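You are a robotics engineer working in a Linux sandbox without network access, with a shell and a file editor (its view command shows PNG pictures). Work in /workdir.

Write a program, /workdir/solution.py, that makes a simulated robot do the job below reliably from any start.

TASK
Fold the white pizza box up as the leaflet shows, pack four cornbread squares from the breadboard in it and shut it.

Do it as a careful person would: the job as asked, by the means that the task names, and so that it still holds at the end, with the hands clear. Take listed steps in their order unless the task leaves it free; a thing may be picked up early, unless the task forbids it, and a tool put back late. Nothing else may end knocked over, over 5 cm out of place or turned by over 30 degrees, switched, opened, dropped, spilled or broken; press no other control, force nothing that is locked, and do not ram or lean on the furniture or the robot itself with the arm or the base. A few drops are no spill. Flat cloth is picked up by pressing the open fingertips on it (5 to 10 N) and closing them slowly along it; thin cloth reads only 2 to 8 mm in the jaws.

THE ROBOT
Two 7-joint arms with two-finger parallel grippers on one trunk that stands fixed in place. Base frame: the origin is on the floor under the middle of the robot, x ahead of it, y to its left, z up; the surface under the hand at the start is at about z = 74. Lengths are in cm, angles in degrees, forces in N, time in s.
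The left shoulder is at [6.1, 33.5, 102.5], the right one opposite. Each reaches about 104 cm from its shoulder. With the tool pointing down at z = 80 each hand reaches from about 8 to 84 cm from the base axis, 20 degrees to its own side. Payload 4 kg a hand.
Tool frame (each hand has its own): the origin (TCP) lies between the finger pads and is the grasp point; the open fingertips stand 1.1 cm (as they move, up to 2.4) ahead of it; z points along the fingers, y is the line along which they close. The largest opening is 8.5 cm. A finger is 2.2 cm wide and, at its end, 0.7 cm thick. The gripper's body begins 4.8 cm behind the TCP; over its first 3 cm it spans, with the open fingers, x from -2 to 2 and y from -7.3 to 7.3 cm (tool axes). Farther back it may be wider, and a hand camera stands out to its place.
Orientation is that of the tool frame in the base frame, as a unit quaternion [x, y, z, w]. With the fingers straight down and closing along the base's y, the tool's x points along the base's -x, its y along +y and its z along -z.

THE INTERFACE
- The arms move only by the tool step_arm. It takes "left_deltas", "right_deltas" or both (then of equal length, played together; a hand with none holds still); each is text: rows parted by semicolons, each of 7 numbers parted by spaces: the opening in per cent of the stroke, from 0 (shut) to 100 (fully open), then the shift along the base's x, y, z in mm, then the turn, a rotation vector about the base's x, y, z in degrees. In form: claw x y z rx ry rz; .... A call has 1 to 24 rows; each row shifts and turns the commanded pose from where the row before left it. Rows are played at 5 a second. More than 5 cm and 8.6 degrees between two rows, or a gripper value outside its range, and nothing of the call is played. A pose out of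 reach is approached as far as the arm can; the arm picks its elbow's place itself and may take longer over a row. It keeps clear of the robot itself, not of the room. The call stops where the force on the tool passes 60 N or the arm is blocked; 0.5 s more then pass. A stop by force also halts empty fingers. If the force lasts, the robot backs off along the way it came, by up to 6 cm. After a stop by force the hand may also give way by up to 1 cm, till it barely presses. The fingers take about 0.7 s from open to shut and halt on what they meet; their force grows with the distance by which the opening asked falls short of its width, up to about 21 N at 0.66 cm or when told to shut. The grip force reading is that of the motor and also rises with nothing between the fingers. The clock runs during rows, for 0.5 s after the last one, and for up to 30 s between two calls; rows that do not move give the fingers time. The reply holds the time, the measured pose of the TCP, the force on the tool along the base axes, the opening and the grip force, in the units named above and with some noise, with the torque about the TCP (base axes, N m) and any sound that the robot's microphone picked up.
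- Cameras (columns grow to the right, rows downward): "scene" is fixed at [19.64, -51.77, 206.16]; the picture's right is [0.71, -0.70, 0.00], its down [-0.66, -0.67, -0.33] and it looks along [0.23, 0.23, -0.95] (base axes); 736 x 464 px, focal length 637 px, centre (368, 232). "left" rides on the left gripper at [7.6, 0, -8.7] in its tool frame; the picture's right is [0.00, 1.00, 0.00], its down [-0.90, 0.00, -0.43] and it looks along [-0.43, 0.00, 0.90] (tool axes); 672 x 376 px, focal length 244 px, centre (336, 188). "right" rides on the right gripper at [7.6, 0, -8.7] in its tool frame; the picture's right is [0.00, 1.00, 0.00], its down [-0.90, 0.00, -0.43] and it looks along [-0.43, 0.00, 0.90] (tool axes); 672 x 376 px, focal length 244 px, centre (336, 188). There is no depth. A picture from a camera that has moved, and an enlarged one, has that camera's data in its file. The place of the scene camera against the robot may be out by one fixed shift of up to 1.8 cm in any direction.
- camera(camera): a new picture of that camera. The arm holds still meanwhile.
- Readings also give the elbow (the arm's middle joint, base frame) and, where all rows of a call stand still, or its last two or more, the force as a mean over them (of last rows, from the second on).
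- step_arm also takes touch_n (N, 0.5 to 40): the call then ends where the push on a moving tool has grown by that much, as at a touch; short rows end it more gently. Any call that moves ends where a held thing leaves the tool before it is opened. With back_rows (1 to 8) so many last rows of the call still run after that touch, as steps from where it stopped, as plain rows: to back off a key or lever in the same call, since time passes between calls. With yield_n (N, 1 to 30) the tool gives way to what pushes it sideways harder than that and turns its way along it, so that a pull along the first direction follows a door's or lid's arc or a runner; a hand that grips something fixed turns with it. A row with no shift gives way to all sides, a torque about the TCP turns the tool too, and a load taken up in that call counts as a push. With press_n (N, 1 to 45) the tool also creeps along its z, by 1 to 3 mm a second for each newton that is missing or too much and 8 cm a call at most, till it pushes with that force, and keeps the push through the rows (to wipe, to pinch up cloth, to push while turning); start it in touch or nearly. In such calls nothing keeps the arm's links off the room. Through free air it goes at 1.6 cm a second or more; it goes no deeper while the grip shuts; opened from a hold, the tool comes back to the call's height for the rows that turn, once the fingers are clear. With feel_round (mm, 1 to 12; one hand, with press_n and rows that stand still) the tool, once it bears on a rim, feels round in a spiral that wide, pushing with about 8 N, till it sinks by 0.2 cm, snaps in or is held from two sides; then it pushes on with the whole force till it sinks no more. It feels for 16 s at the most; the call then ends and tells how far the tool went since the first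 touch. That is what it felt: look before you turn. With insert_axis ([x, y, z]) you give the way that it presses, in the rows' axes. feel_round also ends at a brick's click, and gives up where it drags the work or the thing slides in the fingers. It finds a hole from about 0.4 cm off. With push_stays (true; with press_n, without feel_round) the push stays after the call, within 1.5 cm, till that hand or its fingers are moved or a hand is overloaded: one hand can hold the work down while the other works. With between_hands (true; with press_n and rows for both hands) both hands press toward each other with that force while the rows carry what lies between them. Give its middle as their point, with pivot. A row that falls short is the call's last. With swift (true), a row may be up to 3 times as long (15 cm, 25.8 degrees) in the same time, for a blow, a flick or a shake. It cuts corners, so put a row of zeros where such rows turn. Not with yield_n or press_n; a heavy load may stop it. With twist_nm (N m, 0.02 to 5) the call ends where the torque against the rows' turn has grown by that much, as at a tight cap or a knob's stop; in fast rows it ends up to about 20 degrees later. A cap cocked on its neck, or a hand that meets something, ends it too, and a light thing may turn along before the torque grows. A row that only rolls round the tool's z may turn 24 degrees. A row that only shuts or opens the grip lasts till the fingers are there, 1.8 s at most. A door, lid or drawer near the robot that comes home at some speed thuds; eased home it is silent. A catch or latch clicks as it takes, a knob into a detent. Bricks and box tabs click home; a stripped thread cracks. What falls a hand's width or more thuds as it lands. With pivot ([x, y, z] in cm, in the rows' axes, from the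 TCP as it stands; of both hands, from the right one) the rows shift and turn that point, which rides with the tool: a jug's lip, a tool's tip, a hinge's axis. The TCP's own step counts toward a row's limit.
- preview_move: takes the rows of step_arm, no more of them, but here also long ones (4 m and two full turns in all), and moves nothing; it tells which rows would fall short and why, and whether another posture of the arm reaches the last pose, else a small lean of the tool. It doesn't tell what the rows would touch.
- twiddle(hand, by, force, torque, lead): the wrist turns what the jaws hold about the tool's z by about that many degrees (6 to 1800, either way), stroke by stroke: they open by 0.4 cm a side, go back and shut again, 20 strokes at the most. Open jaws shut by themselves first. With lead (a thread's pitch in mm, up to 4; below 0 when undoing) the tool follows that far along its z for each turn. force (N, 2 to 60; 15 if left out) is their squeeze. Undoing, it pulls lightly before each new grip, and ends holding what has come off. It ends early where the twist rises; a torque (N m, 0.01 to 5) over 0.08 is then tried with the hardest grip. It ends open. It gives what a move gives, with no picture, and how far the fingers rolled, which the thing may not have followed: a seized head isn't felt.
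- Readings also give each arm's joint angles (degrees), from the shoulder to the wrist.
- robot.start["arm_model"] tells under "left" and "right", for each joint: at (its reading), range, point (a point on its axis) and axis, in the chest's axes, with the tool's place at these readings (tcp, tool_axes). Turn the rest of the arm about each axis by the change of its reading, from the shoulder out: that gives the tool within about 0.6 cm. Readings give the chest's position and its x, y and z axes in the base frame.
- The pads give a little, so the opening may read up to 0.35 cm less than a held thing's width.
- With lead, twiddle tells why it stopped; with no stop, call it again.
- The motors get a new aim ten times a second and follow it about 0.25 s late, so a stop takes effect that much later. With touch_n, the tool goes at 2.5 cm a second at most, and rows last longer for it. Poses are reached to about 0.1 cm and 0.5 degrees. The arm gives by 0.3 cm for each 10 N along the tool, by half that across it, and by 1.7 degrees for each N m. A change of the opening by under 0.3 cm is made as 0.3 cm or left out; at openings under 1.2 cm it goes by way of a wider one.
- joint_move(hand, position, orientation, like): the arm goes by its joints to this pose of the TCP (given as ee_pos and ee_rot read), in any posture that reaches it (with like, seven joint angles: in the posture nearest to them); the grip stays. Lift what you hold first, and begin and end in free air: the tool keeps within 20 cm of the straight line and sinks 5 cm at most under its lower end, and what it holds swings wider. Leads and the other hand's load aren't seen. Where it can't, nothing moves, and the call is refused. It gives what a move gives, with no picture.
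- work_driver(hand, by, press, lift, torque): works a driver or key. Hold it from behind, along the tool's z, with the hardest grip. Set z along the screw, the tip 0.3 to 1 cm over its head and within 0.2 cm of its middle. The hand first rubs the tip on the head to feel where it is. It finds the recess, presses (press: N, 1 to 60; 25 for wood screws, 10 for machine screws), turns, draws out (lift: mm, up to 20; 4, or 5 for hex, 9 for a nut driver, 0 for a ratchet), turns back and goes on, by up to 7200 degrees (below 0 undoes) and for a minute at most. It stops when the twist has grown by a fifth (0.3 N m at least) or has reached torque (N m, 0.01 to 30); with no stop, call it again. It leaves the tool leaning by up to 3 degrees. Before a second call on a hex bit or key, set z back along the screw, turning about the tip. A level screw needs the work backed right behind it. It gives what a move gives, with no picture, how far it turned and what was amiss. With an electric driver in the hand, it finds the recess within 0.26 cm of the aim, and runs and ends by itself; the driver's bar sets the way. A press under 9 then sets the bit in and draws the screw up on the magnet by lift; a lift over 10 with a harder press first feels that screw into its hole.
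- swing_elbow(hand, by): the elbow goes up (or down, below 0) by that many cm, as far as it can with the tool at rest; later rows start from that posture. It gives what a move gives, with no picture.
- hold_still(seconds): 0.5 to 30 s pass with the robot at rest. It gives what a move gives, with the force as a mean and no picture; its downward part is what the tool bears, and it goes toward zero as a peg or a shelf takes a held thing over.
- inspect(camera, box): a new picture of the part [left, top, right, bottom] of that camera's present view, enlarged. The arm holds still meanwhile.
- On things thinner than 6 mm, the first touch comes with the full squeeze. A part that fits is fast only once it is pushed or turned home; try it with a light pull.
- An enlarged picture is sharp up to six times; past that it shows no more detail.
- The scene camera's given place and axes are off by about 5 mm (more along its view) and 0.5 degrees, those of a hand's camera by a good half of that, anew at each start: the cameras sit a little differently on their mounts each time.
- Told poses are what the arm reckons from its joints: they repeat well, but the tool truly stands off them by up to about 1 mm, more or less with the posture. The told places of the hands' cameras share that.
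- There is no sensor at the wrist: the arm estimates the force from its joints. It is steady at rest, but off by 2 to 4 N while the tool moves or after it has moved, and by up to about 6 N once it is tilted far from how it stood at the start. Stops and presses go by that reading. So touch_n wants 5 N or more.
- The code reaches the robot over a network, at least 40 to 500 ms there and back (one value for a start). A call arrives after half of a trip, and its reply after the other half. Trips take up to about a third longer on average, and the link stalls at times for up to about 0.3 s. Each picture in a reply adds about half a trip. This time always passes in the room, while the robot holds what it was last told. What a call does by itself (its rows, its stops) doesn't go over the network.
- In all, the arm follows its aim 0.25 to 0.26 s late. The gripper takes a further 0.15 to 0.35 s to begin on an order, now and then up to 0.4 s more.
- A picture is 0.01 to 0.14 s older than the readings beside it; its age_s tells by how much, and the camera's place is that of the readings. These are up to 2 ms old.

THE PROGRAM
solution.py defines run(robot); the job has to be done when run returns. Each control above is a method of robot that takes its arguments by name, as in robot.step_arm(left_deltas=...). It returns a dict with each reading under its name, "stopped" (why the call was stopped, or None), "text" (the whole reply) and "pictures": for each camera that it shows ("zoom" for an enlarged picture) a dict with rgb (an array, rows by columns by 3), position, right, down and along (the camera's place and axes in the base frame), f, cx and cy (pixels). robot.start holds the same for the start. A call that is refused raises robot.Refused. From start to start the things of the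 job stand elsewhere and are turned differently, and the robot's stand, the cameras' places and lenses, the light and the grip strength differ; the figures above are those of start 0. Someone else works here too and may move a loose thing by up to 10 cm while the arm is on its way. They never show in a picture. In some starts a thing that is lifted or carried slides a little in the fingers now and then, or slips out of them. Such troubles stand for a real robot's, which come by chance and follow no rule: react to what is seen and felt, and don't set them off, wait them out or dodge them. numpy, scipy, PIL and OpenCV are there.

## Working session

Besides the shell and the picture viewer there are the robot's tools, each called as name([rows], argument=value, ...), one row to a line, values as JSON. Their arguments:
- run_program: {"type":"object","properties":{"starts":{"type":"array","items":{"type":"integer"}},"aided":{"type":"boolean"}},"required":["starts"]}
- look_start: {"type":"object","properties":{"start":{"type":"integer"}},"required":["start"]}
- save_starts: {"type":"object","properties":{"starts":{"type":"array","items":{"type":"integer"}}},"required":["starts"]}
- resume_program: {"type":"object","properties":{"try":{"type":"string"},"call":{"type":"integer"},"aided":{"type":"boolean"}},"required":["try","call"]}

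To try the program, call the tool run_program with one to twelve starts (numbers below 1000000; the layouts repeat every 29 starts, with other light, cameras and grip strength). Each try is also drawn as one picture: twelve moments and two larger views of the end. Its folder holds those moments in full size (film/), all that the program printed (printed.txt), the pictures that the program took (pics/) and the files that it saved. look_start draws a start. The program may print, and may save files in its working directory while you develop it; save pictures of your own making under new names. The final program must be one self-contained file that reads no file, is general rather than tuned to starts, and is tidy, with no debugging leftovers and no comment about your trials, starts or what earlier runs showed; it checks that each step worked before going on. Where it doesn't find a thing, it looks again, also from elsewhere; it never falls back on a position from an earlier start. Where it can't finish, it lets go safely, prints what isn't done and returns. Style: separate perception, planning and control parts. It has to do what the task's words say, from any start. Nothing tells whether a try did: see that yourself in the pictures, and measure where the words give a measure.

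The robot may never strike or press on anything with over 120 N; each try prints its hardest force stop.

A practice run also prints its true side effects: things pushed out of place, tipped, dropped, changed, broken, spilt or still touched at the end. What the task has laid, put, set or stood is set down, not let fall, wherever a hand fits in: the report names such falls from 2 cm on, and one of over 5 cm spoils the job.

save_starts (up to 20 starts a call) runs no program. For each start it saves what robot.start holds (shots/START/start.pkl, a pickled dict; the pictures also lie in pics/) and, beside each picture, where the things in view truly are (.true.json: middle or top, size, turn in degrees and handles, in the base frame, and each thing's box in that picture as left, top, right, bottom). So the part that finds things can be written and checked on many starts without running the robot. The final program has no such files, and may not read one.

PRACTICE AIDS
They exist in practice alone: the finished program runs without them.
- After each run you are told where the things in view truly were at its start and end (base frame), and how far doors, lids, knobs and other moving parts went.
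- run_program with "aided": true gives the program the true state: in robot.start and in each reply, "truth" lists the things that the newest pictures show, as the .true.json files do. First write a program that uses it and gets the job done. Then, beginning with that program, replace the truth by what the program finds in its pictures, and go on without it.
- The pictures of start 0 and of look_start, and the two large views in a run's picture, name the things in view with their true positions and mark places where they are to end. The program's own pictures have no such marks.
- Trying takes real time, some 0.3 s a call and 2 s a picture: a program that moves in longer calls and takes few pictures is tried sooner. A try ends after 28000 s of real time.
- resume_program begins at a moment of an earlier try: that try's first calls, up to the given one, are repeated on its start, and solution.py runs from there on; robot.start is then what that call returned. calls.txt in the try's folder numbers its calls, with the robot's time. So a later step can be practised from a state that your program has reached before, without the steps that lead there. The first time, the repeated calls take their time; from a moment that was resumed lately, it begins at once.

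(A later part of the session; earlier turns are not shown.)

run_program(starts=[0,1,2,5,15,16,17,24], aided=true)

```text
start 0: the program ran to its end; ended at 467 s after 186 calls; force stops 0; side effects: none; picture: runs/048_start0/film.png
truly, at the start (base frame, cm): white pizza box middle [63.2, -27.6, 74.2], turned 161.0 degrees; cornbread square middle [50.7, 4.8, 76.5], turned 98.0 degrees; white pizza box inside top [63.1, -27.7, 74.3], turned 161.0 degrees; cornbread square middle [60.5, -2.5, 76.5], turned 97.0 degrees; cornbread square middle [51.3, -3.2, 76.5], turned 94.0 degrees; cornbread square middle [59.9, 5.5, 76.5], turned 92.0 degrees; breadboard middle [55.6, 1.2, 74.5], turned 95.0 degrees; napkin middle [55.7, 22.2, 75.8], its own corners [[59.8, 24.4, 74.1], [65.3, 18.4, 74.1], [57.2, 13.4, 74.1], [44.6, 31.0, 74.1]], 29% lying open; white pizza box right side middle [52.6, -24.0, 74.2], turned to -0.0 degrees (shut 90.0, open 0.0); white pizza box right back ear middle [49.0, -35.0, 74.2], turned to -0.0 degrees (shut 90.0, open 0.0); white pizza box right front ear middle [56.4, -12.9, 74.2], turned to -0.0 degrees (shut 90.0, open 0.0); white pizza box back wall middle [59.5, -38.6, 74.2], turned to -0.1 degrees (shut 90.0, open 0.0); white pizza box inner wall middle [68.6, -11.3, 74.2], turned to 0.0 degrees (shut 90.0, open 0.0); white pizza box front wall middle [66.9, -16.5, 74.2], turned to -0.0 degrees (shut 90.0, open 0.0); white pizza box wall top middle [67.7, -13.9, 74.2], turned to -0.0 degrees (shut 90.0, open 0.0); white pizza box right lid wing middle [46.2, -46.2, 74.1], turned to 0.0 degrees (shut 90.0, open 0.0)
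truly, at the end (base frame, cm): white pizza box middle [42.0, -27.9, 74.2], turned 165.0 degrees; cornbread square middle [50.7, 4.8, 76.5], turned 98.0 degrees; white pizza box inside top [42.0, -28.1, 74.3], turned 165.0 degrees; cornbread square middle [60.5, -2.5, 76.5], turned 97.0 degrees; cornbread square middle [51.3, -3.2, 76.5], turned 94.0 degrees; cornbread square middle [59.9, 5.5, 76.5], turned 92.0 degrees; white pizza box lid middle [36.0, -49.8, 74.2], turned to -0.0 degrees (shut 90.0, open 0.0); white pizza box left back ear middle [45.6, -38.3, 76.8], turned to 83.8 degrees (shut 90.0, open 0.0); white pizza box left lid wing middle [45.7, -52.8, 74.2], turned to 0.1 degrees (shut 90.0, open 0.0); white pizza box right back ear middle [33.7, -35.1, 76.8], turned to 83.7 degrees (shut 90.0, open 0.0); white pizza box back wall middle [38.9, -39.1, 74.2], turned to 0.0 degrees (shut 90.0, open 0.0); white pizza box lid flap middle [33.2, -60.1, 74.2], turned to 0.0 degrees (shut 90.0, open 0.0); white pizza box right lid wing middle [26.2, -47.5, 74.2], turned to 0.0 degrees (shut 90.0, open 0.0); napkin middle [55.7, 22.2, 75.8], its own corners [[59.8, 24.4, 74.1], [65.3, 18.4, 74.1], [57.2, 13.4, 74.1], [44.6, 31.0, 74.1]], 29% lying open; white pizza box left side middle [50.6, -30.3, 76.6], turned to 84.5 degrees (shut 90.0, open 0.0); white pizza box right side middle [33.5, -25.6, 76.6], turned to 85.0 degrees (shut 90.0, open 0.0)
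truly, parts that move: white pizza box right side turns from 90 (shut) to 0 (open) degrees: -0 at the start, -0 to 144.5 on the way, 85 at the end; white pizza box right back ear turns from 90 (shut) to 0 (open) degrees: -0 at the start, -23 to 142.3 on the way, 83.7 at the end; white pizza box right front ear turns from 90 (shut) to 0 (open) degrees: -0 at the start, -23.1 to -0 on the way, -9.6 at the end; white pizza box back wall turns from 90 (shut) to 0 (open) degrees: -0.1 at the start, -0.6 to 0.2 on the way, 0 at the end; white pizza box inner wall turns from 90 (shut) to 0 (open) degrees: 0 at the start, 0 to 0 on the way, -0 at the end; white pizza box front wall turns from 90 (shut) to 0 (open) degrees: -0 at the start, -0 to 0.4 on the way, 0.4 at the end; white pizza box wall top turns from 90 (shut) to 0 (open) degrees: -0 at the start, -0 to -0 on the way, 0 at the end; white pizza box right lid wing turns from 90 (shut) to 0 (open) degrees: 0 at the start, 0 to 0 on the way, 0 at the end
Trying again, because a move was cut short (out of reach).
Trying again, because a move was cut short (out of reach).
Trying again, because a move was cut short (out of reach).
Trying again, because a move was cut short (out of reach).
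Trying again, because a move was cut short (out of reach).
Trying again, because a move was cut short (out of reach).
Stopped because the tries ran out. Not done: the front ears are folded in; the front wall is rolled over and locked; the wings are folded; the flap is folded; the back wall and lid are raised; four squares are packed; the lid is shut.
END t=467 calls=186 real=729

start 1: the program ran to its end; ended at 1001 s after 465 calls; force stops 0; side effects: none; picture: runs/048_start1/film.png
truly, at the start (base frame, cm): white pizza box middle [60.8, -18.3, 74.1], turned 166.0 degrees; cornbread square middle [68.2, 7.6, 76.5], turned 90.0 degrees; white pizza box inside top [60.7, -18.4, 74.3], turned 166.0 degrees; cornbread square middle [59.3, 15.9, 76.5], turned 91.0 degrees; cornbread square middle [59.0, 7.9, 76.5], turned 87.0 degrees; cornbread square middle [68.5, 15.6, 76.5], turned 85.0 degrees; white pizza box right side middle [50.0, -15.6, 74.1], turned to 0.0 degrees (shut 90.0, open 0.0); white pizza box right back ear middle [47.2, -26.8, 74.1], turned to 0.0 degrees (shut 90.0, open 0.0); white pizza box back wall middle [57.9, -29.5, 74.1], turned to -0.0 degrees (shut 90.0, open 0.0); white pizza box right front ear middle [52.9, -4.2, 74.1], turned to -0.0 degrees (shut 90.0, open 0.0); white pizza box front wall middle [63.6, -7.0, 74.1], turned to -0.0 degrees (shut 90.0, open 0.0); white pizza box right lid wing middle [45.3, -38.2, 74.1], turned to 0.0 degrees (shut 90.0, open 0.0); napkin middle [60.7, 32.2, 75.8], its own corners [[64.8, 34.4, 74.1], [70.3, 28.4, 74.1], [62.2, 23.3, 74.1], [49.6, 41.0, 74.1]], 29% lying open; white pizza box wall top middle [64.3, -4.3, 74.1], turned to -0.0 degrees (shut 90.0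, open 0.0); white pizza box left side middle [71.5, -21.0, 74.1], turned to 0.0 degrees (shut 90.0, open 0.0); white pizza box lid middle [55.2, -40.3, 74.1], turned to 0.0 degrees (shut 90.0, open 0.0)
truly, at the end (base frame, cm): white pizza box middle [49.4, -11.6, 74.1], turned 180.0 degrees; cornbread square middle [52.8, -15.1, 75.8], turned -1.0 degrees; white pizza box inside top [49.4, -11.7, 74.3], turned 180.0 degrees; cornbread square middle [45.8, -15.1, 75.8], turned 0.0 degrees; cornbread square middle [52.6, -8.5, 75.8], turned -1.0 degrees; cornbread square middle [45.8, -8.4, 75.8], turned 0.0 degrees; white pizza box wall top middle [49.4, -2.7, 79.1], turned to 87.9 degrees (shut 90.0, open 0.0); napkin middle [60.7, 32.2, 75.8], its own corners [[64.8, 34.4, 74.1], [70.3, 28.4, 74.1], [62.2, 23.3, 74.1], [49.6, 41.0, 74.1]], 29% lying open; white pizza box front wall middle [49.4, -2.4, 76.6], turned to 89.4 degrees (shut 90.0, open 0.0); white pizza box inner wall middle [49.4, -3.1, 76.7], turned to 91.3 degrees (shut 90.0, open 0.0); breadboard middle [63.7, 11.8, 74.5], turned 88.0 degrees; white pizza box right back ear middle [43.4, -20.4, 76.6], turned to 89.4 degrees (shut 90.0, open 0.0); white pizza box back wall middle [49.3, -20.8, 76.6], turned to 87.5 degrees (shut 90.0, open 0.0); green t-shirt middle [62.2, -70.9, 77.0], its own corners (two of the hem, then the upper outer ends) [[63.3, -74.1, 74.9], [64.0, -71.5, 74.1], [70.8, -65.1, 74.1], [52.2, -73.6, 74.2]], the middle of its top edge [60.5, -66.5, 74.2], 21% lying open; white pizza box right side middle [40.7, -11.5, 76.6], turned to 89.3 degrees (shut 90.0, open 0.0); white pizza box right lid wing middle [41.3, -11.9, 77.0], turned to 93.8 degrees (shut 90.0, open 0.0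)
truly, parts that move: white pizza box right side turns from 90 (shut) to 0 (open) degrees: 0 at the start, 0 to 144.9 on the way, 89.3 at the end; white pizza box right back ear turns from 90 (shut) to 0 (open) degrees: 0 at the start, -24.3 to 142.4 on the way, 89.4 at the end; white pizza box back wall turns from 90 (shut) to 0 (open) degrees: -0 at the start, -0.5 to 90.5 on the way, 87.5 at the end; white pizza box right front ear turns from 90 (shut) to 0 (open) degrees: -0 at the start, -24.4 to 141.8 on the way, 89.6 at the end; white pizza box front wall turns from 90 (shut) to 0 (open) degrees: -0 at the start, -0 to 90.6 on the way, 89.4 at the end; white pizza box right lid wing turns from 90 (shut) to 0 (open) degrees: 0 at the start, 0 to 160 on the way, 93.8 at the end; white pizza box wall top turns from 90 (shut) to 0 (open) degrees: -0 at the start, -0 to 89.5 on the way, 87.9 at the end; white pizza box left side turns from 90 (shut) to 0 (open) degrees: 0 at the start, 0 to 143.4 on the way, 89.3 at the end
Trying again, because the box has been moved.
Trying again, because the box has been moved.
END t=1001 calls=465 real=1783

start 2: the program ran to its end; ended at 516 s after 225 calls; force stops 0; side effects: none; picture: runs/048_start2/film.png
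truly, at the start (base frame, cm): white pizza box middle [59.9, -22.7, 74.2], turned -166.0 degrees; cornbread square middle [53.6, 2.6, 76.5], turned -60.0 degrees; white pizza box inside top [59.9, -22.8, 74.3], turned -166.0 degrees; cornbread square middle [49.3, 9.3, 76.5], turned -55.0 degrees; cornbread square middle [57.0, 14.3, 76.5], turned -58.0 degrees; cornbread square middle [61.3, 7.6, 76.5], turned -54.0 degrees; napkin middle [55.7, 32.2, 75.8], its own corners [[59.8, 34.4, 74.1], [65.3, 28.4, 74.1], [57.2, 23.4, 74.1], [44.6, 41.0, 74.1]], 29% lying open; breadboard middle [55.3, 8.5, 74.5], turned -57.0 degrees; white pizza box right front ear middle [46.3, -13.9, 74.2], turned to -0.0 degrees (shut 90.0, open 0.0); white pizza box right side middle [49.1, -25.3, 74.2], turned to -0.0 degrees (shut 90.0, open 0.0); white pizza box inner wall middle [55.8, -6.0, 74.2], turned to 0.0 degrees (shut 90.0, open 0.0); white pizza box front wall middle [57.1, -11.4, 74.2], turned to -0.0 degrees (shut 90.0, open 0.0); white pizza box wall top middle [56.4, -8.7, 74.2], turned to -0.0 degrees (shut 90.0, open 0.0); white pizza box right back ear middle [51.9, -36.6, 74.2], turned to -0.0 degrees (shut 90.0, open 0.0); white pizza box left front ear middle [67.9, -8.6, 74.2], turned to -0.0 degrees (shut 90.0, open 0.0); white pizza box back wall middle [62.7, -33.9, 74.2], turned to -0.1 degrees (shut 90.0, open 0.0)
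truly, at the end (base frame, cm): white pizza box middle [35.6, 19.3, 74.7], turned -175.0 degrees; cornbread square middle [53.6, 2.6, 76.5], turned -60.0 degrees; white pizza box inside top [35.6, 19.2, 74.8], turned -175.0 degrees; cornbread square middle [49.3, 9.3, 76.5], turned -55.0 degrees; cornbread square middle [57.0, 14.3, 76.5], turned -58.0 degrees; cornbread square middle [61.3, 7.6, 76.5], turned -54.0 degrees; white pizza box inner wall middle [34.5, 29.5, 80.0], turned to 71.8 degrees (shut 90.0, open 0.0); white pizza box left side middle [44.3, 20.1, 77.6], turned to 84.1 degrees (shut 90.0, open 0.0); white pizza box left front ear middle [40.7, 29.0, 77.6], turned to 84.1 degrees (shut 90.0, open 0.0); white pizza box wall top middle [34.3, 31.7, 78.6], turned to 32.6 degrees (shut 90.0, open 0.0); white pizza box front wall middle [34.6, 30.0, 76.4], turned to 50.3 degrees (shut 90.0, open 0.0); white pizza box left back ear middle [42.4, 10.8, 77.8], turned to 82.4 degrees (shut 90.0, open 0.0); white pizza box right front ear middle [28.8, 27.9, 76.9], turned to 83.9 degrees (shut 90.0, open 0.0); white pizza box right side middle [26.7, 18.6, 76.7], turned to 86.0 degrees (shut 90.0, open 0.0); white pizza box right back ear middle [30.2, 9.7, 77.2], turned to 82.8 degrees (shut 90.0, open 0.0); white pizza box back wall middle [36.6, 7.7, 74.8], turned to -1.1 degrees (shut 90.0, open 0.0)
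truly, parts that move: white pizza box right front ear turns from 90 (shut) to 0 (open) degrees: -0 at the start, -27.4 to 140.7 on the way, 83.9 at the end; white pizza box right side turns from 90 (shut) to 0 (open) degrees: -0 at the start, -0 to 146 on the way, 86 at the end; white pizza box inner wall turns from 90 (shut) to 0 (open) degrees: 0 at the start, 0 to 123.3 on the way, 71.8 at the end; white pizza box front wall turns from 90 (shut) to 0 (open) degrees: -0 at the start, -0 to 90.6 on the way, 50.3 at the end; white pizza box wall top turns from 90 (shut) to 0 (open) degrees: -0 at the start, -0 to 59.7 on the way, 32.6 at the end; white pizza box right back ear turns from 90 (shut) to 0 (open) degrees: -0 at the start, -27.4 to 142.2 on the way, 82.8 at the end; white pizza box left front ear turns from 90 (shut) to 0 (open) degrees: -0 at the start, -17.9 to 143.2 on the way, 84.1 at the end; white pizza box back wall turns from 90 (shut) to 0 (open) degrees: -0.1 at the start, -11.1 to 2.4 on the way, -1.1 at the end
Trying again, because a move was cut short (out of reach).
Stopped because the box is not in sight. Not done: the front wall is rolled over and locked; the wings are folded; the flap is folded; the back wall and lid are raised; four squares are packed; the lid is shut.
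END t=516 calls=225 real=1040

start 5: the program ran to its end; ended at 1017 s after 436 calls; force stops 0; side effects: none; picture: runs/048_start5/film.png
truly, at the start (base frame, cm): white pizza box middle [57.1, -29.4, 74.2], turned 57.0 degrees; cornbread square middle [67.5, 6.4, 76.5], turned -95.0 degrees; white pizza box inside top [56.9, -29.3, 74.3], turned 57.0 degrees; cornbread square middle [57.7, -0.8, 76.5], turned -97.0 degrees; cornbread square middle [58.3, 7.1, 76.5], turned -92.0 degrees; cornbread square middle [66.9, -1.5, 76.5], turned -91.0 degrees; white pizza box left side middle [51.0, -38.7, 74.2], turned to -0.0 degrees (shut 90.0, open 0.0); white pizza box left back ear middle [41.3, -32.3, 74.2], turned to -0.0 degrees (shut 90.0, open 0.0); napkin middle [55.7, 27.2, 75.8], its own corners [[59.8, 29.4, 74.1], [65.3, 23.4, 74.1], [57.2, 18.4, 74.1], [44.6, 36.0, 74.1]], 29% lying open; white pizza box back wall middle [47.4, -23.0, 74.2], turned to -0.1 degrees (shut 90.0, open 0.0); white pizza box left front ear middle [60.8, -45.1, 74.2], turned to -0.0 degrees (shut 90.0, open 0.0); breadboard middle [62.6, 2.8, 74.5], turned -94.0 degrees; white pizza box front wall middle [66.8, -35.8, 74.2], turned to -0.0 degrees (shut 90.0, open 0.0); white pizza box left lid wing middle [32.3, -25.2, 74.1], turned to 0.0 degrees (shut 90.0, open 0.0); white pizza box wall top middle [69.1, -37.3, 74.2], turned to -0.0 degrees (shut 90.0, open 0.0); white pizza box lid middle [38.1, -16.9, 74.1], turned to 0.1 degrees (shut 90.0, open 0.0)
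truly, at the end (base frame, cm): white pizza box middle [42.5, -11.9, 74.1], turned -165.0 degrees; cornbread square middle [46.7, -14.2, 75.8], turned -165.0 degrees; white pizza box inside top [42.6, -12.1, 74.3], turned -165.0 degrees; cornbread square middle [40.1, -16.0, 75.8], turned -166.0 degrees; cornbread square middle [45.0, -8.0, 75.8], turned -164.0 degrees; cornbread square middle [38.5, -9.7, 75.8], turned -166.0 degrees; napkin middle [55.7, 27.2, 75.8], its own corners [[59.8, 29.4, 74.1], [65.3, 23.4, 74.1], [57.2, 18.4, 74.1], [44.6, 36.0, 74.1]], 29% lying open; white pizza box wall top middle [40.3, -3.3, 79.1], turned to 85.2 degrees (shut 90.0, open 0.0); white pizza box front wall middle [40.2, -3.0, 76.6], turned to 89.4 degrees (shut 90.0, open 0.0); white pizza box inner wall middle [40.4, -3.7, 76.7], turned to 94.0 degrees (shut 90.0, open 0.0); white pizza box lid flap middle [40.5, -4.1, 76.8], turned to 86.5 degrees (shut 90.0, open 0.0); white pizza box right front ear middle [34.7, -4.8, 76.6], turned to 89.6 degrees (shut 90.0, open 0.0); white pizza box right back ear middle [39.1, -22.0, 76.6], turned to 89.5 degrees (shut 90.0, open 0.0); white pizza box back wall middle [44.9, -20.8, 76.6], turned to 87.5 degrees (shut 90.0, open 0.0); green t-shirt middle [57.2, -75.9, 77.0], its own corners (two of the hem, then the upper outer ends) [[58.3, -79.1, 74.9], [59.0, -76.5, 74.1], [65.8, -70.1, 74.1], [47.2, -78.6, 74.2]], the middle of its top edge [55.5, -71.5, 74.2], 21% lying open; breadboard middle [62.6, 2.8, 74.5], turned -94.0 degrees
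truly, parts that move: white pizza box left side turns from 90 (shut) to 0 (open) degrees: -0 at the start, -0 to 145.3 on the way, 89.4 at the end; white pizza box left back ear turns from 90 (shut) to 0 (open) degrees: -0 at the start, -25.2 to 142.4 on the way, 89.5 at the end; white pizza box back wall turns from 90 (shut) to 0 (open) degrees: -0.1 at the start, -0.4 to 90.5 on the way, 87.5 at the end; white pizza box left front ear turns from 90 (shut) to 0 (open) degrees: -0 at the start, -25.3 to 142.1 on the way, 89.6 at the end; white pizza box front wall turns from 90 (shut) to 0 (open) degrees: -0 at the start, -0 to 90.6 on the way, 89.4 at the end; white pizza box left lid wing turns from 90 (shut) to 0 (open) degrees: 0 at the start, 0 to 159.5 on the way, 93.8 at the end; white pizza box wall top turns from 90 (shut) to 0 (open) degrees: -0 at the start, -0 to 86.8 on the way, 85.2 at the end; white pizza box lid turns from 90 (shut) to 0 (open) degrees: 0.1 at the start, -0.2 to 93.2 on the way, 93.2 at the end
END t=1017 calls=436 real=1747

start 15: the program ran to its end; ended at 509 s after 228 calls; force stops 0; side effects: none; picture: runs/048_start15/film.png
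truly, at the start (base frame, cm): white pizza box middle [60.5, -30.0, 74.2], turned 147.0 degrees; cornbread square middle [62.3, 11.8, 76.5], turned -81.0 degrees; white pizza box inside top [60.4, -30.1, 74.3], turned 147.0 degrees; cornbread square middle [54.6, 2.4, 76.5], turned -83.0 degrees; cornbread square middle [63.6, 3.9, 76.5], turned -77.0 degrees; cornbread square middle [53.2, 10.2, 76.5], turned -78.0 degrees; white pizza box right back ear middle [44.9, -33.7, 74.2], turned to -0.0 degrees (shut 90.0, open 0.0); white pizza box right side middle [51.2, -24.0, 74.2], turned to -0.0 degrees (shut 90.0, open 0.0); white pizza box back wall middle [54.3, -39.7, 74.2], turned to -0.1 degrees (shut 90.0, open 0.0); white pizza box right lid wing middle [39.6, -43.9, 74.1], turned to 0.0 degrees (shut 90.0, open 0.0); white pizza box right front ear middle [57.5, -14.1, 74.2], turned to -0.0 degrees (shut 90.0, open 0.0); breadboard middle [58.4, 7.1, 74.5], turned -80.0 degrees; napkin middle [55.7, 27.2, 75.8], its own corners [[59.8, 29.4, 74.1], [65.3, 23.4, 74.1], [57.2, 18.4, 74.1], [44.6, 36.0, 74.1]], 29% lying open; white pizza box lid middle [48.3, -49.1, 74.1], turned to 0.1 degrees (shut 90.0, open 0.0); white pizza box front wall middle [66.8, -20.2, 74.2], turned to -0.0 degrees (shut 90.0, open 0.0); white pizza box left back ear middle [63.6, -45.7, 74.2], turned to -0.0 degrees (shut 90.0, open 0.0)
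truly, at the end (base frame, cm): white pizza box middle [36.1, 17.4, 74.6], turned -170.0 degrees; cornbread square middle [62.3, 11.8, 76.5], turned -81.0 degrees; white pizza box inside top [36.1, 17.3, 74.7], turned -170.0 degrees; cornbread square middle [54.6, 2.4, 76.5], turned -83.0 degrees; cornbread square middle [63.6, 3.9, 76.5], turned -77.0 degrees; cornbread square middle [53.2, 10.2, 76.5], turned -78.0 degrees; white pizza box inner wall middle [34.0, 27.4, 80.0], turned to 71.9 degrees (shut 90.0, open 0.0); white pizza box wall top middle [33.7, 29.5, 78.7], turned to 33.2 degrees (shut 90.0, open 0.0); white pizza box left front ear middle [40.2, 27.5, 77.6], turned to 83.9 degrees (shut 90.0, open 0.0); white pizza box left side middle [44.7, 19.0, 77.4], turned to 84.3 degrees (shut 90.0, open 0.0); white pizza box front wall middle [34.1, 28.0, 76.5], turned to 50.6 degrees (shut 90.0, open 0.0); white pizza box right front ear middle [28.5, 25.4, 77.0], turned to 83.4 degrees (shut 90.0, open 0.0); white pizza box left back ear middle [43.6, 9.5, 77.6], turned to 82.8 degrees (shut 90.0, open 0.0); white pizza box right side middle [27.2, 15.8, 76.6], turned to 85.3 degrees (shut 90.0, open 0.0); white pizza box right back ear middle [31.5, 7.1, 77.0], turned to 79.4 degrees (shut 90.0, open 0.0); white pizza box back wall middle [38.1, 6.0, 74.6], turned to 0.4 degrees (shut 90.0, open 0.0)
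truly, parts that move: white pizza box right back ear turns from 90 (shut) to 0 (open) degrees: -0 at the start, -24.4 to 142.7 on the way, 79.4 at the end; white pizza box right side turns from 90 (shut) to 0 (open) degrees: -0 at the start, -0 to 144.9 on the way, 85.3 at the end; white pizza box back wall turns from 90 (shut) to 0 (open) degrees: -0.1 at the start, -4.3 to 1.9 on the way, 0.4 at the end; white pizza box right lid wing turns from 90 (shut) to 0 (open) degrees: 0 at the start, 0 to 0 on the way, 0 at the end; white pizza box right front ear turns from 90 (shut) to 0 (open) degrees: -0 at the start, -24.4 to 141.3 on the way, 83.4 at the end; white pizza box lid turns from 90 (shut) to 0 (open) degrees: 0.1 at the start, -9 to 0.1 on the way, -3.4 at the end; white pizza box front wall turns from 90 (shut) to 0 (open) degrees: -0 at the start, -0 to 90.6 on the way, 50.6 at the end; white pizza box left back ear turns from 90 (shut) to 0 (open) degrees: -0 at the start, -18.7 to 142 on the way, 82.8 at the end
Trying again, because a move was cut short (out of reach).
Stopped because the box is not in sight. Not done: the front wall is rolled over and locked; the wings are folded; the flap is folded; the back wall and lid are raised; four squares are packed; the lid is shut.
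END t=509 calls=228 real=1060

start 16: the program ran to its end; ended at 559 s after 242 calls; force stops 0; side effects: none; picture: runs/048_start16/film.png
truly, at the start (base frame, cm): white pizza box middle [51.3, -27.5, 74.1], turned -163.0 degrees; cornbread square middle [54.2, 14.8, 76.5], turned 143.0 degrees; white pizza box inside top [51.3, -27.7, 74.3], turned -163.0 degrees; cornbread square middle [49.0, 7.2, 76.5], turned 149.0 degrees; cornbread square middle [60.8, 10.3, 76.5], turned 148.0 degrees; cornbread square middle [55.6, 2.7, 76.5], turned 145.0 degrees; white pizza box right side middle [40.6, -30.8, 74.1], turned to 0.0 degrees (shut 90.0, open 0.0); white pizza box front wall middle [47.8, -16.4, 74.2], turned to 0.0 degrees (shut 90.0, open 0.0); white pizza box right front ear middle [37.2, -19.6, 74.1], turned to -0.0 degrees (shut 90.0, open 0.0); white pizza box back wall middle [54.7, -38.6, 74.2], turned to 0.3 degrees (shut 90.0, open 0.0); white pizza box wall top middle [47.0, -13.7, 74.2], turned to 0.0 degrees (shut 90.0, open 0.0); white pizza box right back ear middle [44.1, -41.8, 74.2], turned to 0.0 degrees (shut 90.0, open 0.0); white pizza box left side middle [61.9, -24.2, 74.1], turned to 0.0 degrees (shut 90.0, open 0.0); breadboard middle [54.9, 8.7, 74.5], turned 146.0 degrees; white pizza box inner wall middle [46.2, -11.1, 74.2], turned to 0.0 degrees (shut 90.0, open 0.0); white pizza box left front ear middle [58.4, -13.0, 74.2], turned to 0.0 degrees (shut 90.0, open 0.0)
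truly, at the end (base frame, cm): white pizza box middle [34.9, 19.4, 74.7], turned -173.0 degrees; cornbread square middle [54.2, 14.8, 76.5], turned 143.0 degrees; white pizza box inside top [35.0, 19.2, 74.8], turned -173.0 degrees; cornbread square middle [49.0, 7.2, 76.5], turned 149.0 degrees; cornbread square middle [60.8, 10.3, 76.5], turned 148.0 degrees; cornbread square middle [55.6, 2.7, 76.5], turned 145.0 degrees; white pizza box inner wall middle [33.4, 29.6, 79.9], turned to 71.8 degrees (shut 90.0, open 0.0); white pizza box left side middle [43.7, 20.6, 77.5], turned to 84.2 degrees (shut 90.0, open 0.0); white pizza box left front ear middle [39.6, 29.3, 77.4], turned to 83.9 degrees (shut 90.0, open 0.0); white pizza box wall top middle [33.2, 31.7, 78.5], turned to 33.0 degrees (shut 90.0, open 0.0); white pizza box left back ear middle [42.1, 11.1, 77.9], turned to 82.6 degrees (shut 90.0, open 0.0); white pizza box front wall middle [33.5, 30.0, 76.3], turned to 50.3 degrees (shut 90.0, open 0.0); white pizza box right front ear middle [27.8, 27.7, 76.9], turned to 83.9 degrees (shut 90.0, open 0.0); white pizza box right side middle [26.1, 18.3, 76.8], turned to 85.9 degrees (shut 90.0, open 0.0); white pizza box right back ear middle [29.9, 8.8, 77.3], turned to 67.8 degrees (shut 90.0, open 0.0); white pizza box back wall middle [36.4, 7.8, 74.9], turned to -1.1 degrees (shut 90.0, open 0.0)
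truly, parts that move: white pizza box right side turns from 90 (shut) to 0 (open) degrees: 0 at the start, 0 to 146 on the way, 85.9 at the end; white pizza box front wall turns from 90 (shut) to 0 (open) degrees: 0 at the start, 0 to 90.6 on the way, 50.3 at the end; white pizza box right front ear turns from 90 (shut) to 0 (open) degrees: -0 at the start, -27.5 to 141.5 on the way, 83.9 at the end; white pizza box back wall turns from 90 (shut) to 0 (open) degrees: 0.3 at the start, -10.3 to 2 on the way, -1.1 at the end; white pizza box wall top turns from 90 (shut) to 0 (open) degrees: 0 at the start, 0 to 59.9 on the way, 33 at the end; white pizza box right back ear turns from 90 (shut) to 0 (open) degrees: 0 at the start, -27.4 to 142.5 on the way, 67.8 at the end; white pizza box left side turns from 90 (shut) to 0 (open) degrees: 0 at the start, 0 to 142.7 on the way, 84.2 at the end; white pizza box inner wall turns from 90 (shut) to 0 (open) degrees: 0 at the start, 0 to 122.9 on the way, 71.8 at the end
Trying again, because the right hand finds nothing to hold down.
Trying again, because a move was cut short (out of reach).
Stopped because the box is not in sight. Not done: the front wall is rolled over and locked; the wings are folded; the flap is folded; the back wall and lid are raised; four squares are packed; the lid is shut.
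END t=559 calls=242 real=1188

start 17: the program ran to its end; ended at 507 s after 223 calls; force stops 0; side effects: none; picture: runs/048_start17/film.png
truly, at the start (base frame, cm): white pizza box middle [60.9, -28.3, 74.2], turned 164.0 degrees; cornbread square middle [65.0, -3.8, 76.5], turned 85.0 degrees; white pizza box inside top [60.9, -28.5, 74.3], turned 164.0 degrees; cornbread square middle [56.9, 5.3, 76.5], turned 86.0 degrees; cornbread square middle [66.0, 4.1, 76.5], turned 80.0 degrees; cornbread square middle [55.9, -2.6, 76.5], turned 82.0 degrees; napkin middle [60.7, 22.2, 75.8], its own corners [[64.8, 24.4, 74.1], [70.3, 18.4, 74.1], [62.2, 13.4, 74.1], [49.6, 31.0, 74.1]], 29% lying open; breadboard middle [61.0, 0.7, 74.5], turned 83.0 degrees; white pizza box right side middle [50.2, -25.2, 74.2], turned to -0.0 degrees (shut 90.0, open 0.0); white pizza box right back ear middle [47.0, -36.3, 74.2], turned to -0.0 degrees (shut 90.0, open 0.0); white pizza box back wall middle [57.7, -39.5, 74.2], turned to -0.1 degrees (shut 90.0, open 0.0); white pizza box right front ear middle [53.5, -13.9, 74.2], turned to -0.0 degrees (shut 90.0, open 0.0); white pizza box right lid wing middle [44.8, -47.6, 74.1], turned to 0.0 degrees (shut 90.0, open 0.0); white pizza box front wall middle [64.2, -17.2, 74.2], turned to -0.0 degrees (shut 90.0, open 0.0); white pizza box wall top middle [64.9, -14.5, 74.2], turned to -0.0 degrees (shut 90.0, open 0.0); white pizza box lid middle [54.6, -50.1, 74.1], turned to 0.1 degrees (shut 90.0, open 0.0)
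truly, at the end (base frame, cm): white pizza box middle [33.1, 15.4, 74.4], turned -164.0 degrees; cornbread square middle [65.0, -3.8, 76.5], turned 85.0 degrees; white pizza box inside top [33.1, 15.3, 74.6], turned -164.0 degrees; cornbread square middle [56.9, 5.3, 76.5], turned 86.0 degrees; cornbread square middle [66.0, 4.1, 76.5], turned 80.0 degrees; cornbread square middle [55.9, -2.6, 76.5], turned 82.0 degrees; white pizza box inner wall middle [30.2, 25.2, 79.8], turned to 71.0 degrees (shut 90.0, open 0.0); white pizza box left front ear middle [36.3, 25.9, 77.3], turned to 83.0 degrees (shut 90.0, open 0.0); white pizza box left side middle [41.6, 17.8, 77.1], turned to 83.8 degrees (shut 90.0, open 0.0); white pizza box wall top middle [29.6, 27.3, 78.4], turned to 33.2 degrees (shut 90.0, open 0.0); white pizza box front wall middle [30.1, 25.8, 76.2], turned to 50.3 degrees (shut 90.0, open 0.0); white pizza box right front ear middle [24.7, 22.7, 76.9], turned to 83.0 degrees (shut 90.0, open 0.0); white pizza box left back ear middle [41.4, 8.2, 77.4], turned to 82.2 degrees (shut 90.0, open 0.0); white pizza box right side middle [24.4, 13.1, 76.6], turned to 83.8 degrees (shut 90.0, open 0.0); white pizza box right back ear middle [29.3, 3.5, 77.0], turned to 53.0 degrees (shut 90.0, open 0.0); white pizza box back wall middle [36.2, 4.2, 74.5], turned to 0.3 degrees (shut 90.0, open 0.0)
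truly, parts that move: white pizza box right side turns from 90 (shut) to 0 (open) degrees: -0 at the start, -0 to 142.9 on the way, 83.8 at the end; white pizza box right back ear turns from 90 (shut) to 0 (open) degrees: -0 at the start, -18.6 to 143.8 on the way, 53 at the end; white pizza box back wall turns from 90 (shut) to 0 (open) degrees: -0.1 at the start, -9 to 1.9 on the way, 0.3 at the end; white pizza box right front ear turns from 90 (shut) to 0 (open) degrees: -0 at the start, -18.6 to 141.4 on the way, 83 at the end; white pizza box right lid wing turns from 90 (shut) to 0 (open) degrees: 0 at the start, 0 to 0.1 on the way, 0.1 at the end; white pizza box front wall turns from 90 (shut) to 0 (open) degrees: -0 at the start, -0 to 90.6 on the way, 50.3 at the end; white pizza box wall top turns from 90 (shut) to 0 (open) degrees: -0 at the start, -0 to 59.8 on the way, 33.2 at the end; white pizza box lid turns from 90 (shut) to 0 (open) degrees: 0.1 at the start, -4.3 to 0.1 on the way, -3.4 at the end
Trying again, because a move was cut short (out of reach).
Stopped because the box is not in sight. Not done: the front wall is rolled over and locked; the wings are folded; the flap is folded; the back wall and lid are raised; four squares are packed; the lid is shut.
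END t=507 calls=223 real=999

start 24: the program ran to its end; ended at 626 s after 263 calls; force stops 0; side effects: none; picture: runs/048_start24/film.png
truly, at the start (base frame, cm): white pizza box middle [70.0, -28.9, 74.1], turned 146.0 degrees; cornbread square middle [70.5, 5.0, 76.5], turned 80.0 degrees; white pizza box inside top [69.9, -29.1, 74.3], turned 146.0 degrees; cornbread square middle [60.4, -1.8, 76.5], turned 82.0 degrees; cornbread square middle [61.3, 6.1, 76.5], turned 86.0 degrees; cornbread square middle [69.6, -2.9, 76.5], turned 85.0 degrees; napkin middle [65.7, 22.2, 75.8], its own corners [[69.8, 24.4, 74.1], [75.3, 18.4, 74.1], [67.2, 13.4, 74.1], [54.6, 31.0, 74.1]], 29% lying open; white pizza box right back ear middle [54.3, -32.4, 74.1], turned to 0.0 degrees (shut 90.0, open 0.0); white pizza box right side middle [60.8, -22.7, 74.1], turned to 0.0 degrees (shut 90.0, open 0.0); white pizza box right lid wing middle [48.7, -42.4, 74.1], turned to 0.0 degrees (shut 90.0, open 0.0); white pizza box back wall middle [63.5, -38.6, 74.1], turned to -0.0 degrees (shut 90.0, open 0.0); breadboard middle [65.5, 1.6, 74.5], turned 83.0 degrees; white pizza box lid middle [57.3, -47.8, 74.1], turned to 0.0 degrees (shut 90.0, open 0.0); white pizza box right front ear middle [67.3, -13.0, 74.1], turned to -0.0 degrees (shut 90.0, open 0.0); white pizza box lid flap middle [51.4, -56.6, 74.1], turned to 0.0 degrees (shut 90.0, open 0.0); white pizza box front wall middle [76.5, -19.3, 74.1], turned to -0.0 degrees (shut 90.0, open 0.0)
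truly, at the end (base frame, cm): white pizza box middle [36.2, 19.1, 74.2], turned -178.0 degrees; cornbread square middle [70.5, 5.0, 76.5], turned 80.0 degrees; white pizza box inside top [36.2, 18.9, 74.3], turned -178.0 degrees; cornbread square middle [60.4, -1.8, 76.5], turned 82.0 degrees; cornbread square middle [61.3, 6.1, 76.5], turned 86.0 degrees; cornbread square middle [69.6, -2.9, 76.5], turned 85.0 degrees; white pizza box inner wall middle [35.8, 29.2, 79.6], turned to 72.4 degrees (shut 90.0, open 0.0); white pizza box wall top middle [35.7, 31.4, 78.3], turned to 32.2 degrees (shut 90.0, open 0.0); white pizza box left front ear middle [41.8, 28.4, 76.9], turned to 83.9 degrees (shut 90.0, open 0.0); white pizza box left side middle [45.0, 19.4, 76.6], turned to 84.9 degrees (shut 90.0, open 0.0); white pizza box right front ear middle [29.9, 28.0, 76.8], turned to 84.1 degrees (shut 90.0, open 0.0); white pizza box front wall middle [35.8, 29.8, 76.1], turned to 50.5 degrees (shut 90.0, open 0.0); white pizza box right side middle [27.3, 18.7, 76.6], turned to 86.2 degrees (shut 90.0, open 0.0); white pizza box left back ear middle [42.6, 10.1, 76.8], turned to 82.8 degrees (shut 90.0, open 0.0); white pizza box right back ear middle [30.4, 9.7, 76.8], turned to 83.2 degrees (shut 90.0, open 0.0); white pizza box back wall middle [36.6, 7.4, 74.2], turned to -0.0 degrees (shut 90.0, open 0.0)
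truly, parts that move: white pizza box right back ear turns from 90 (shut) to 0 (open) degrees: 0 at the start, -26.3 to 142.5 on the way, 83.2 at the end; white pizza box right side turns from 90 (shut) to 0 (open) degrees: 0 at the start, 0 to 145.6 on the way, 86.2 at the end; white pizza box right lid wing turns from 90 (shut) to 0 (open) degrees: 0 at the start, 0 to 0 on the way, 0 at the end; white pizza box back wall turns from 90 (shut) to 0 (open) degrees: -0 at the start, -4.4 to 2.2 on the way, -0 at the end; white pizza box lid turns from 90 (shut) to 0 (open) degrees: 0 at the start, -4.7 to 0 on the way, 0 at the end; white pizza box right front ear turns from 90 (shut) to 0 (open) degrees: -0 at the start, -26.4 to 141.1 on the way, 84.1 at the end; white pizza box lid flap turns from 90 (shut) to 0 (open) degrees: 0 at the start, 0 to 1.3 on the way, 1.3 at the end; white pizza box front wall turns from 90 (shut) to 0 (open) degrees: -0 at the start, -0 to 90.6 on the way, 50.5 at the end
Trying again, because a move was cut short (out of reach).
Stopped because the box is not in sight. Not done: the front wall is rolled over and locked; the wings are folded; the flap is folded; the back wall and lid are raised; four squares are packed; the lid is shut.
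END t=626 calls=263 real=1201
```

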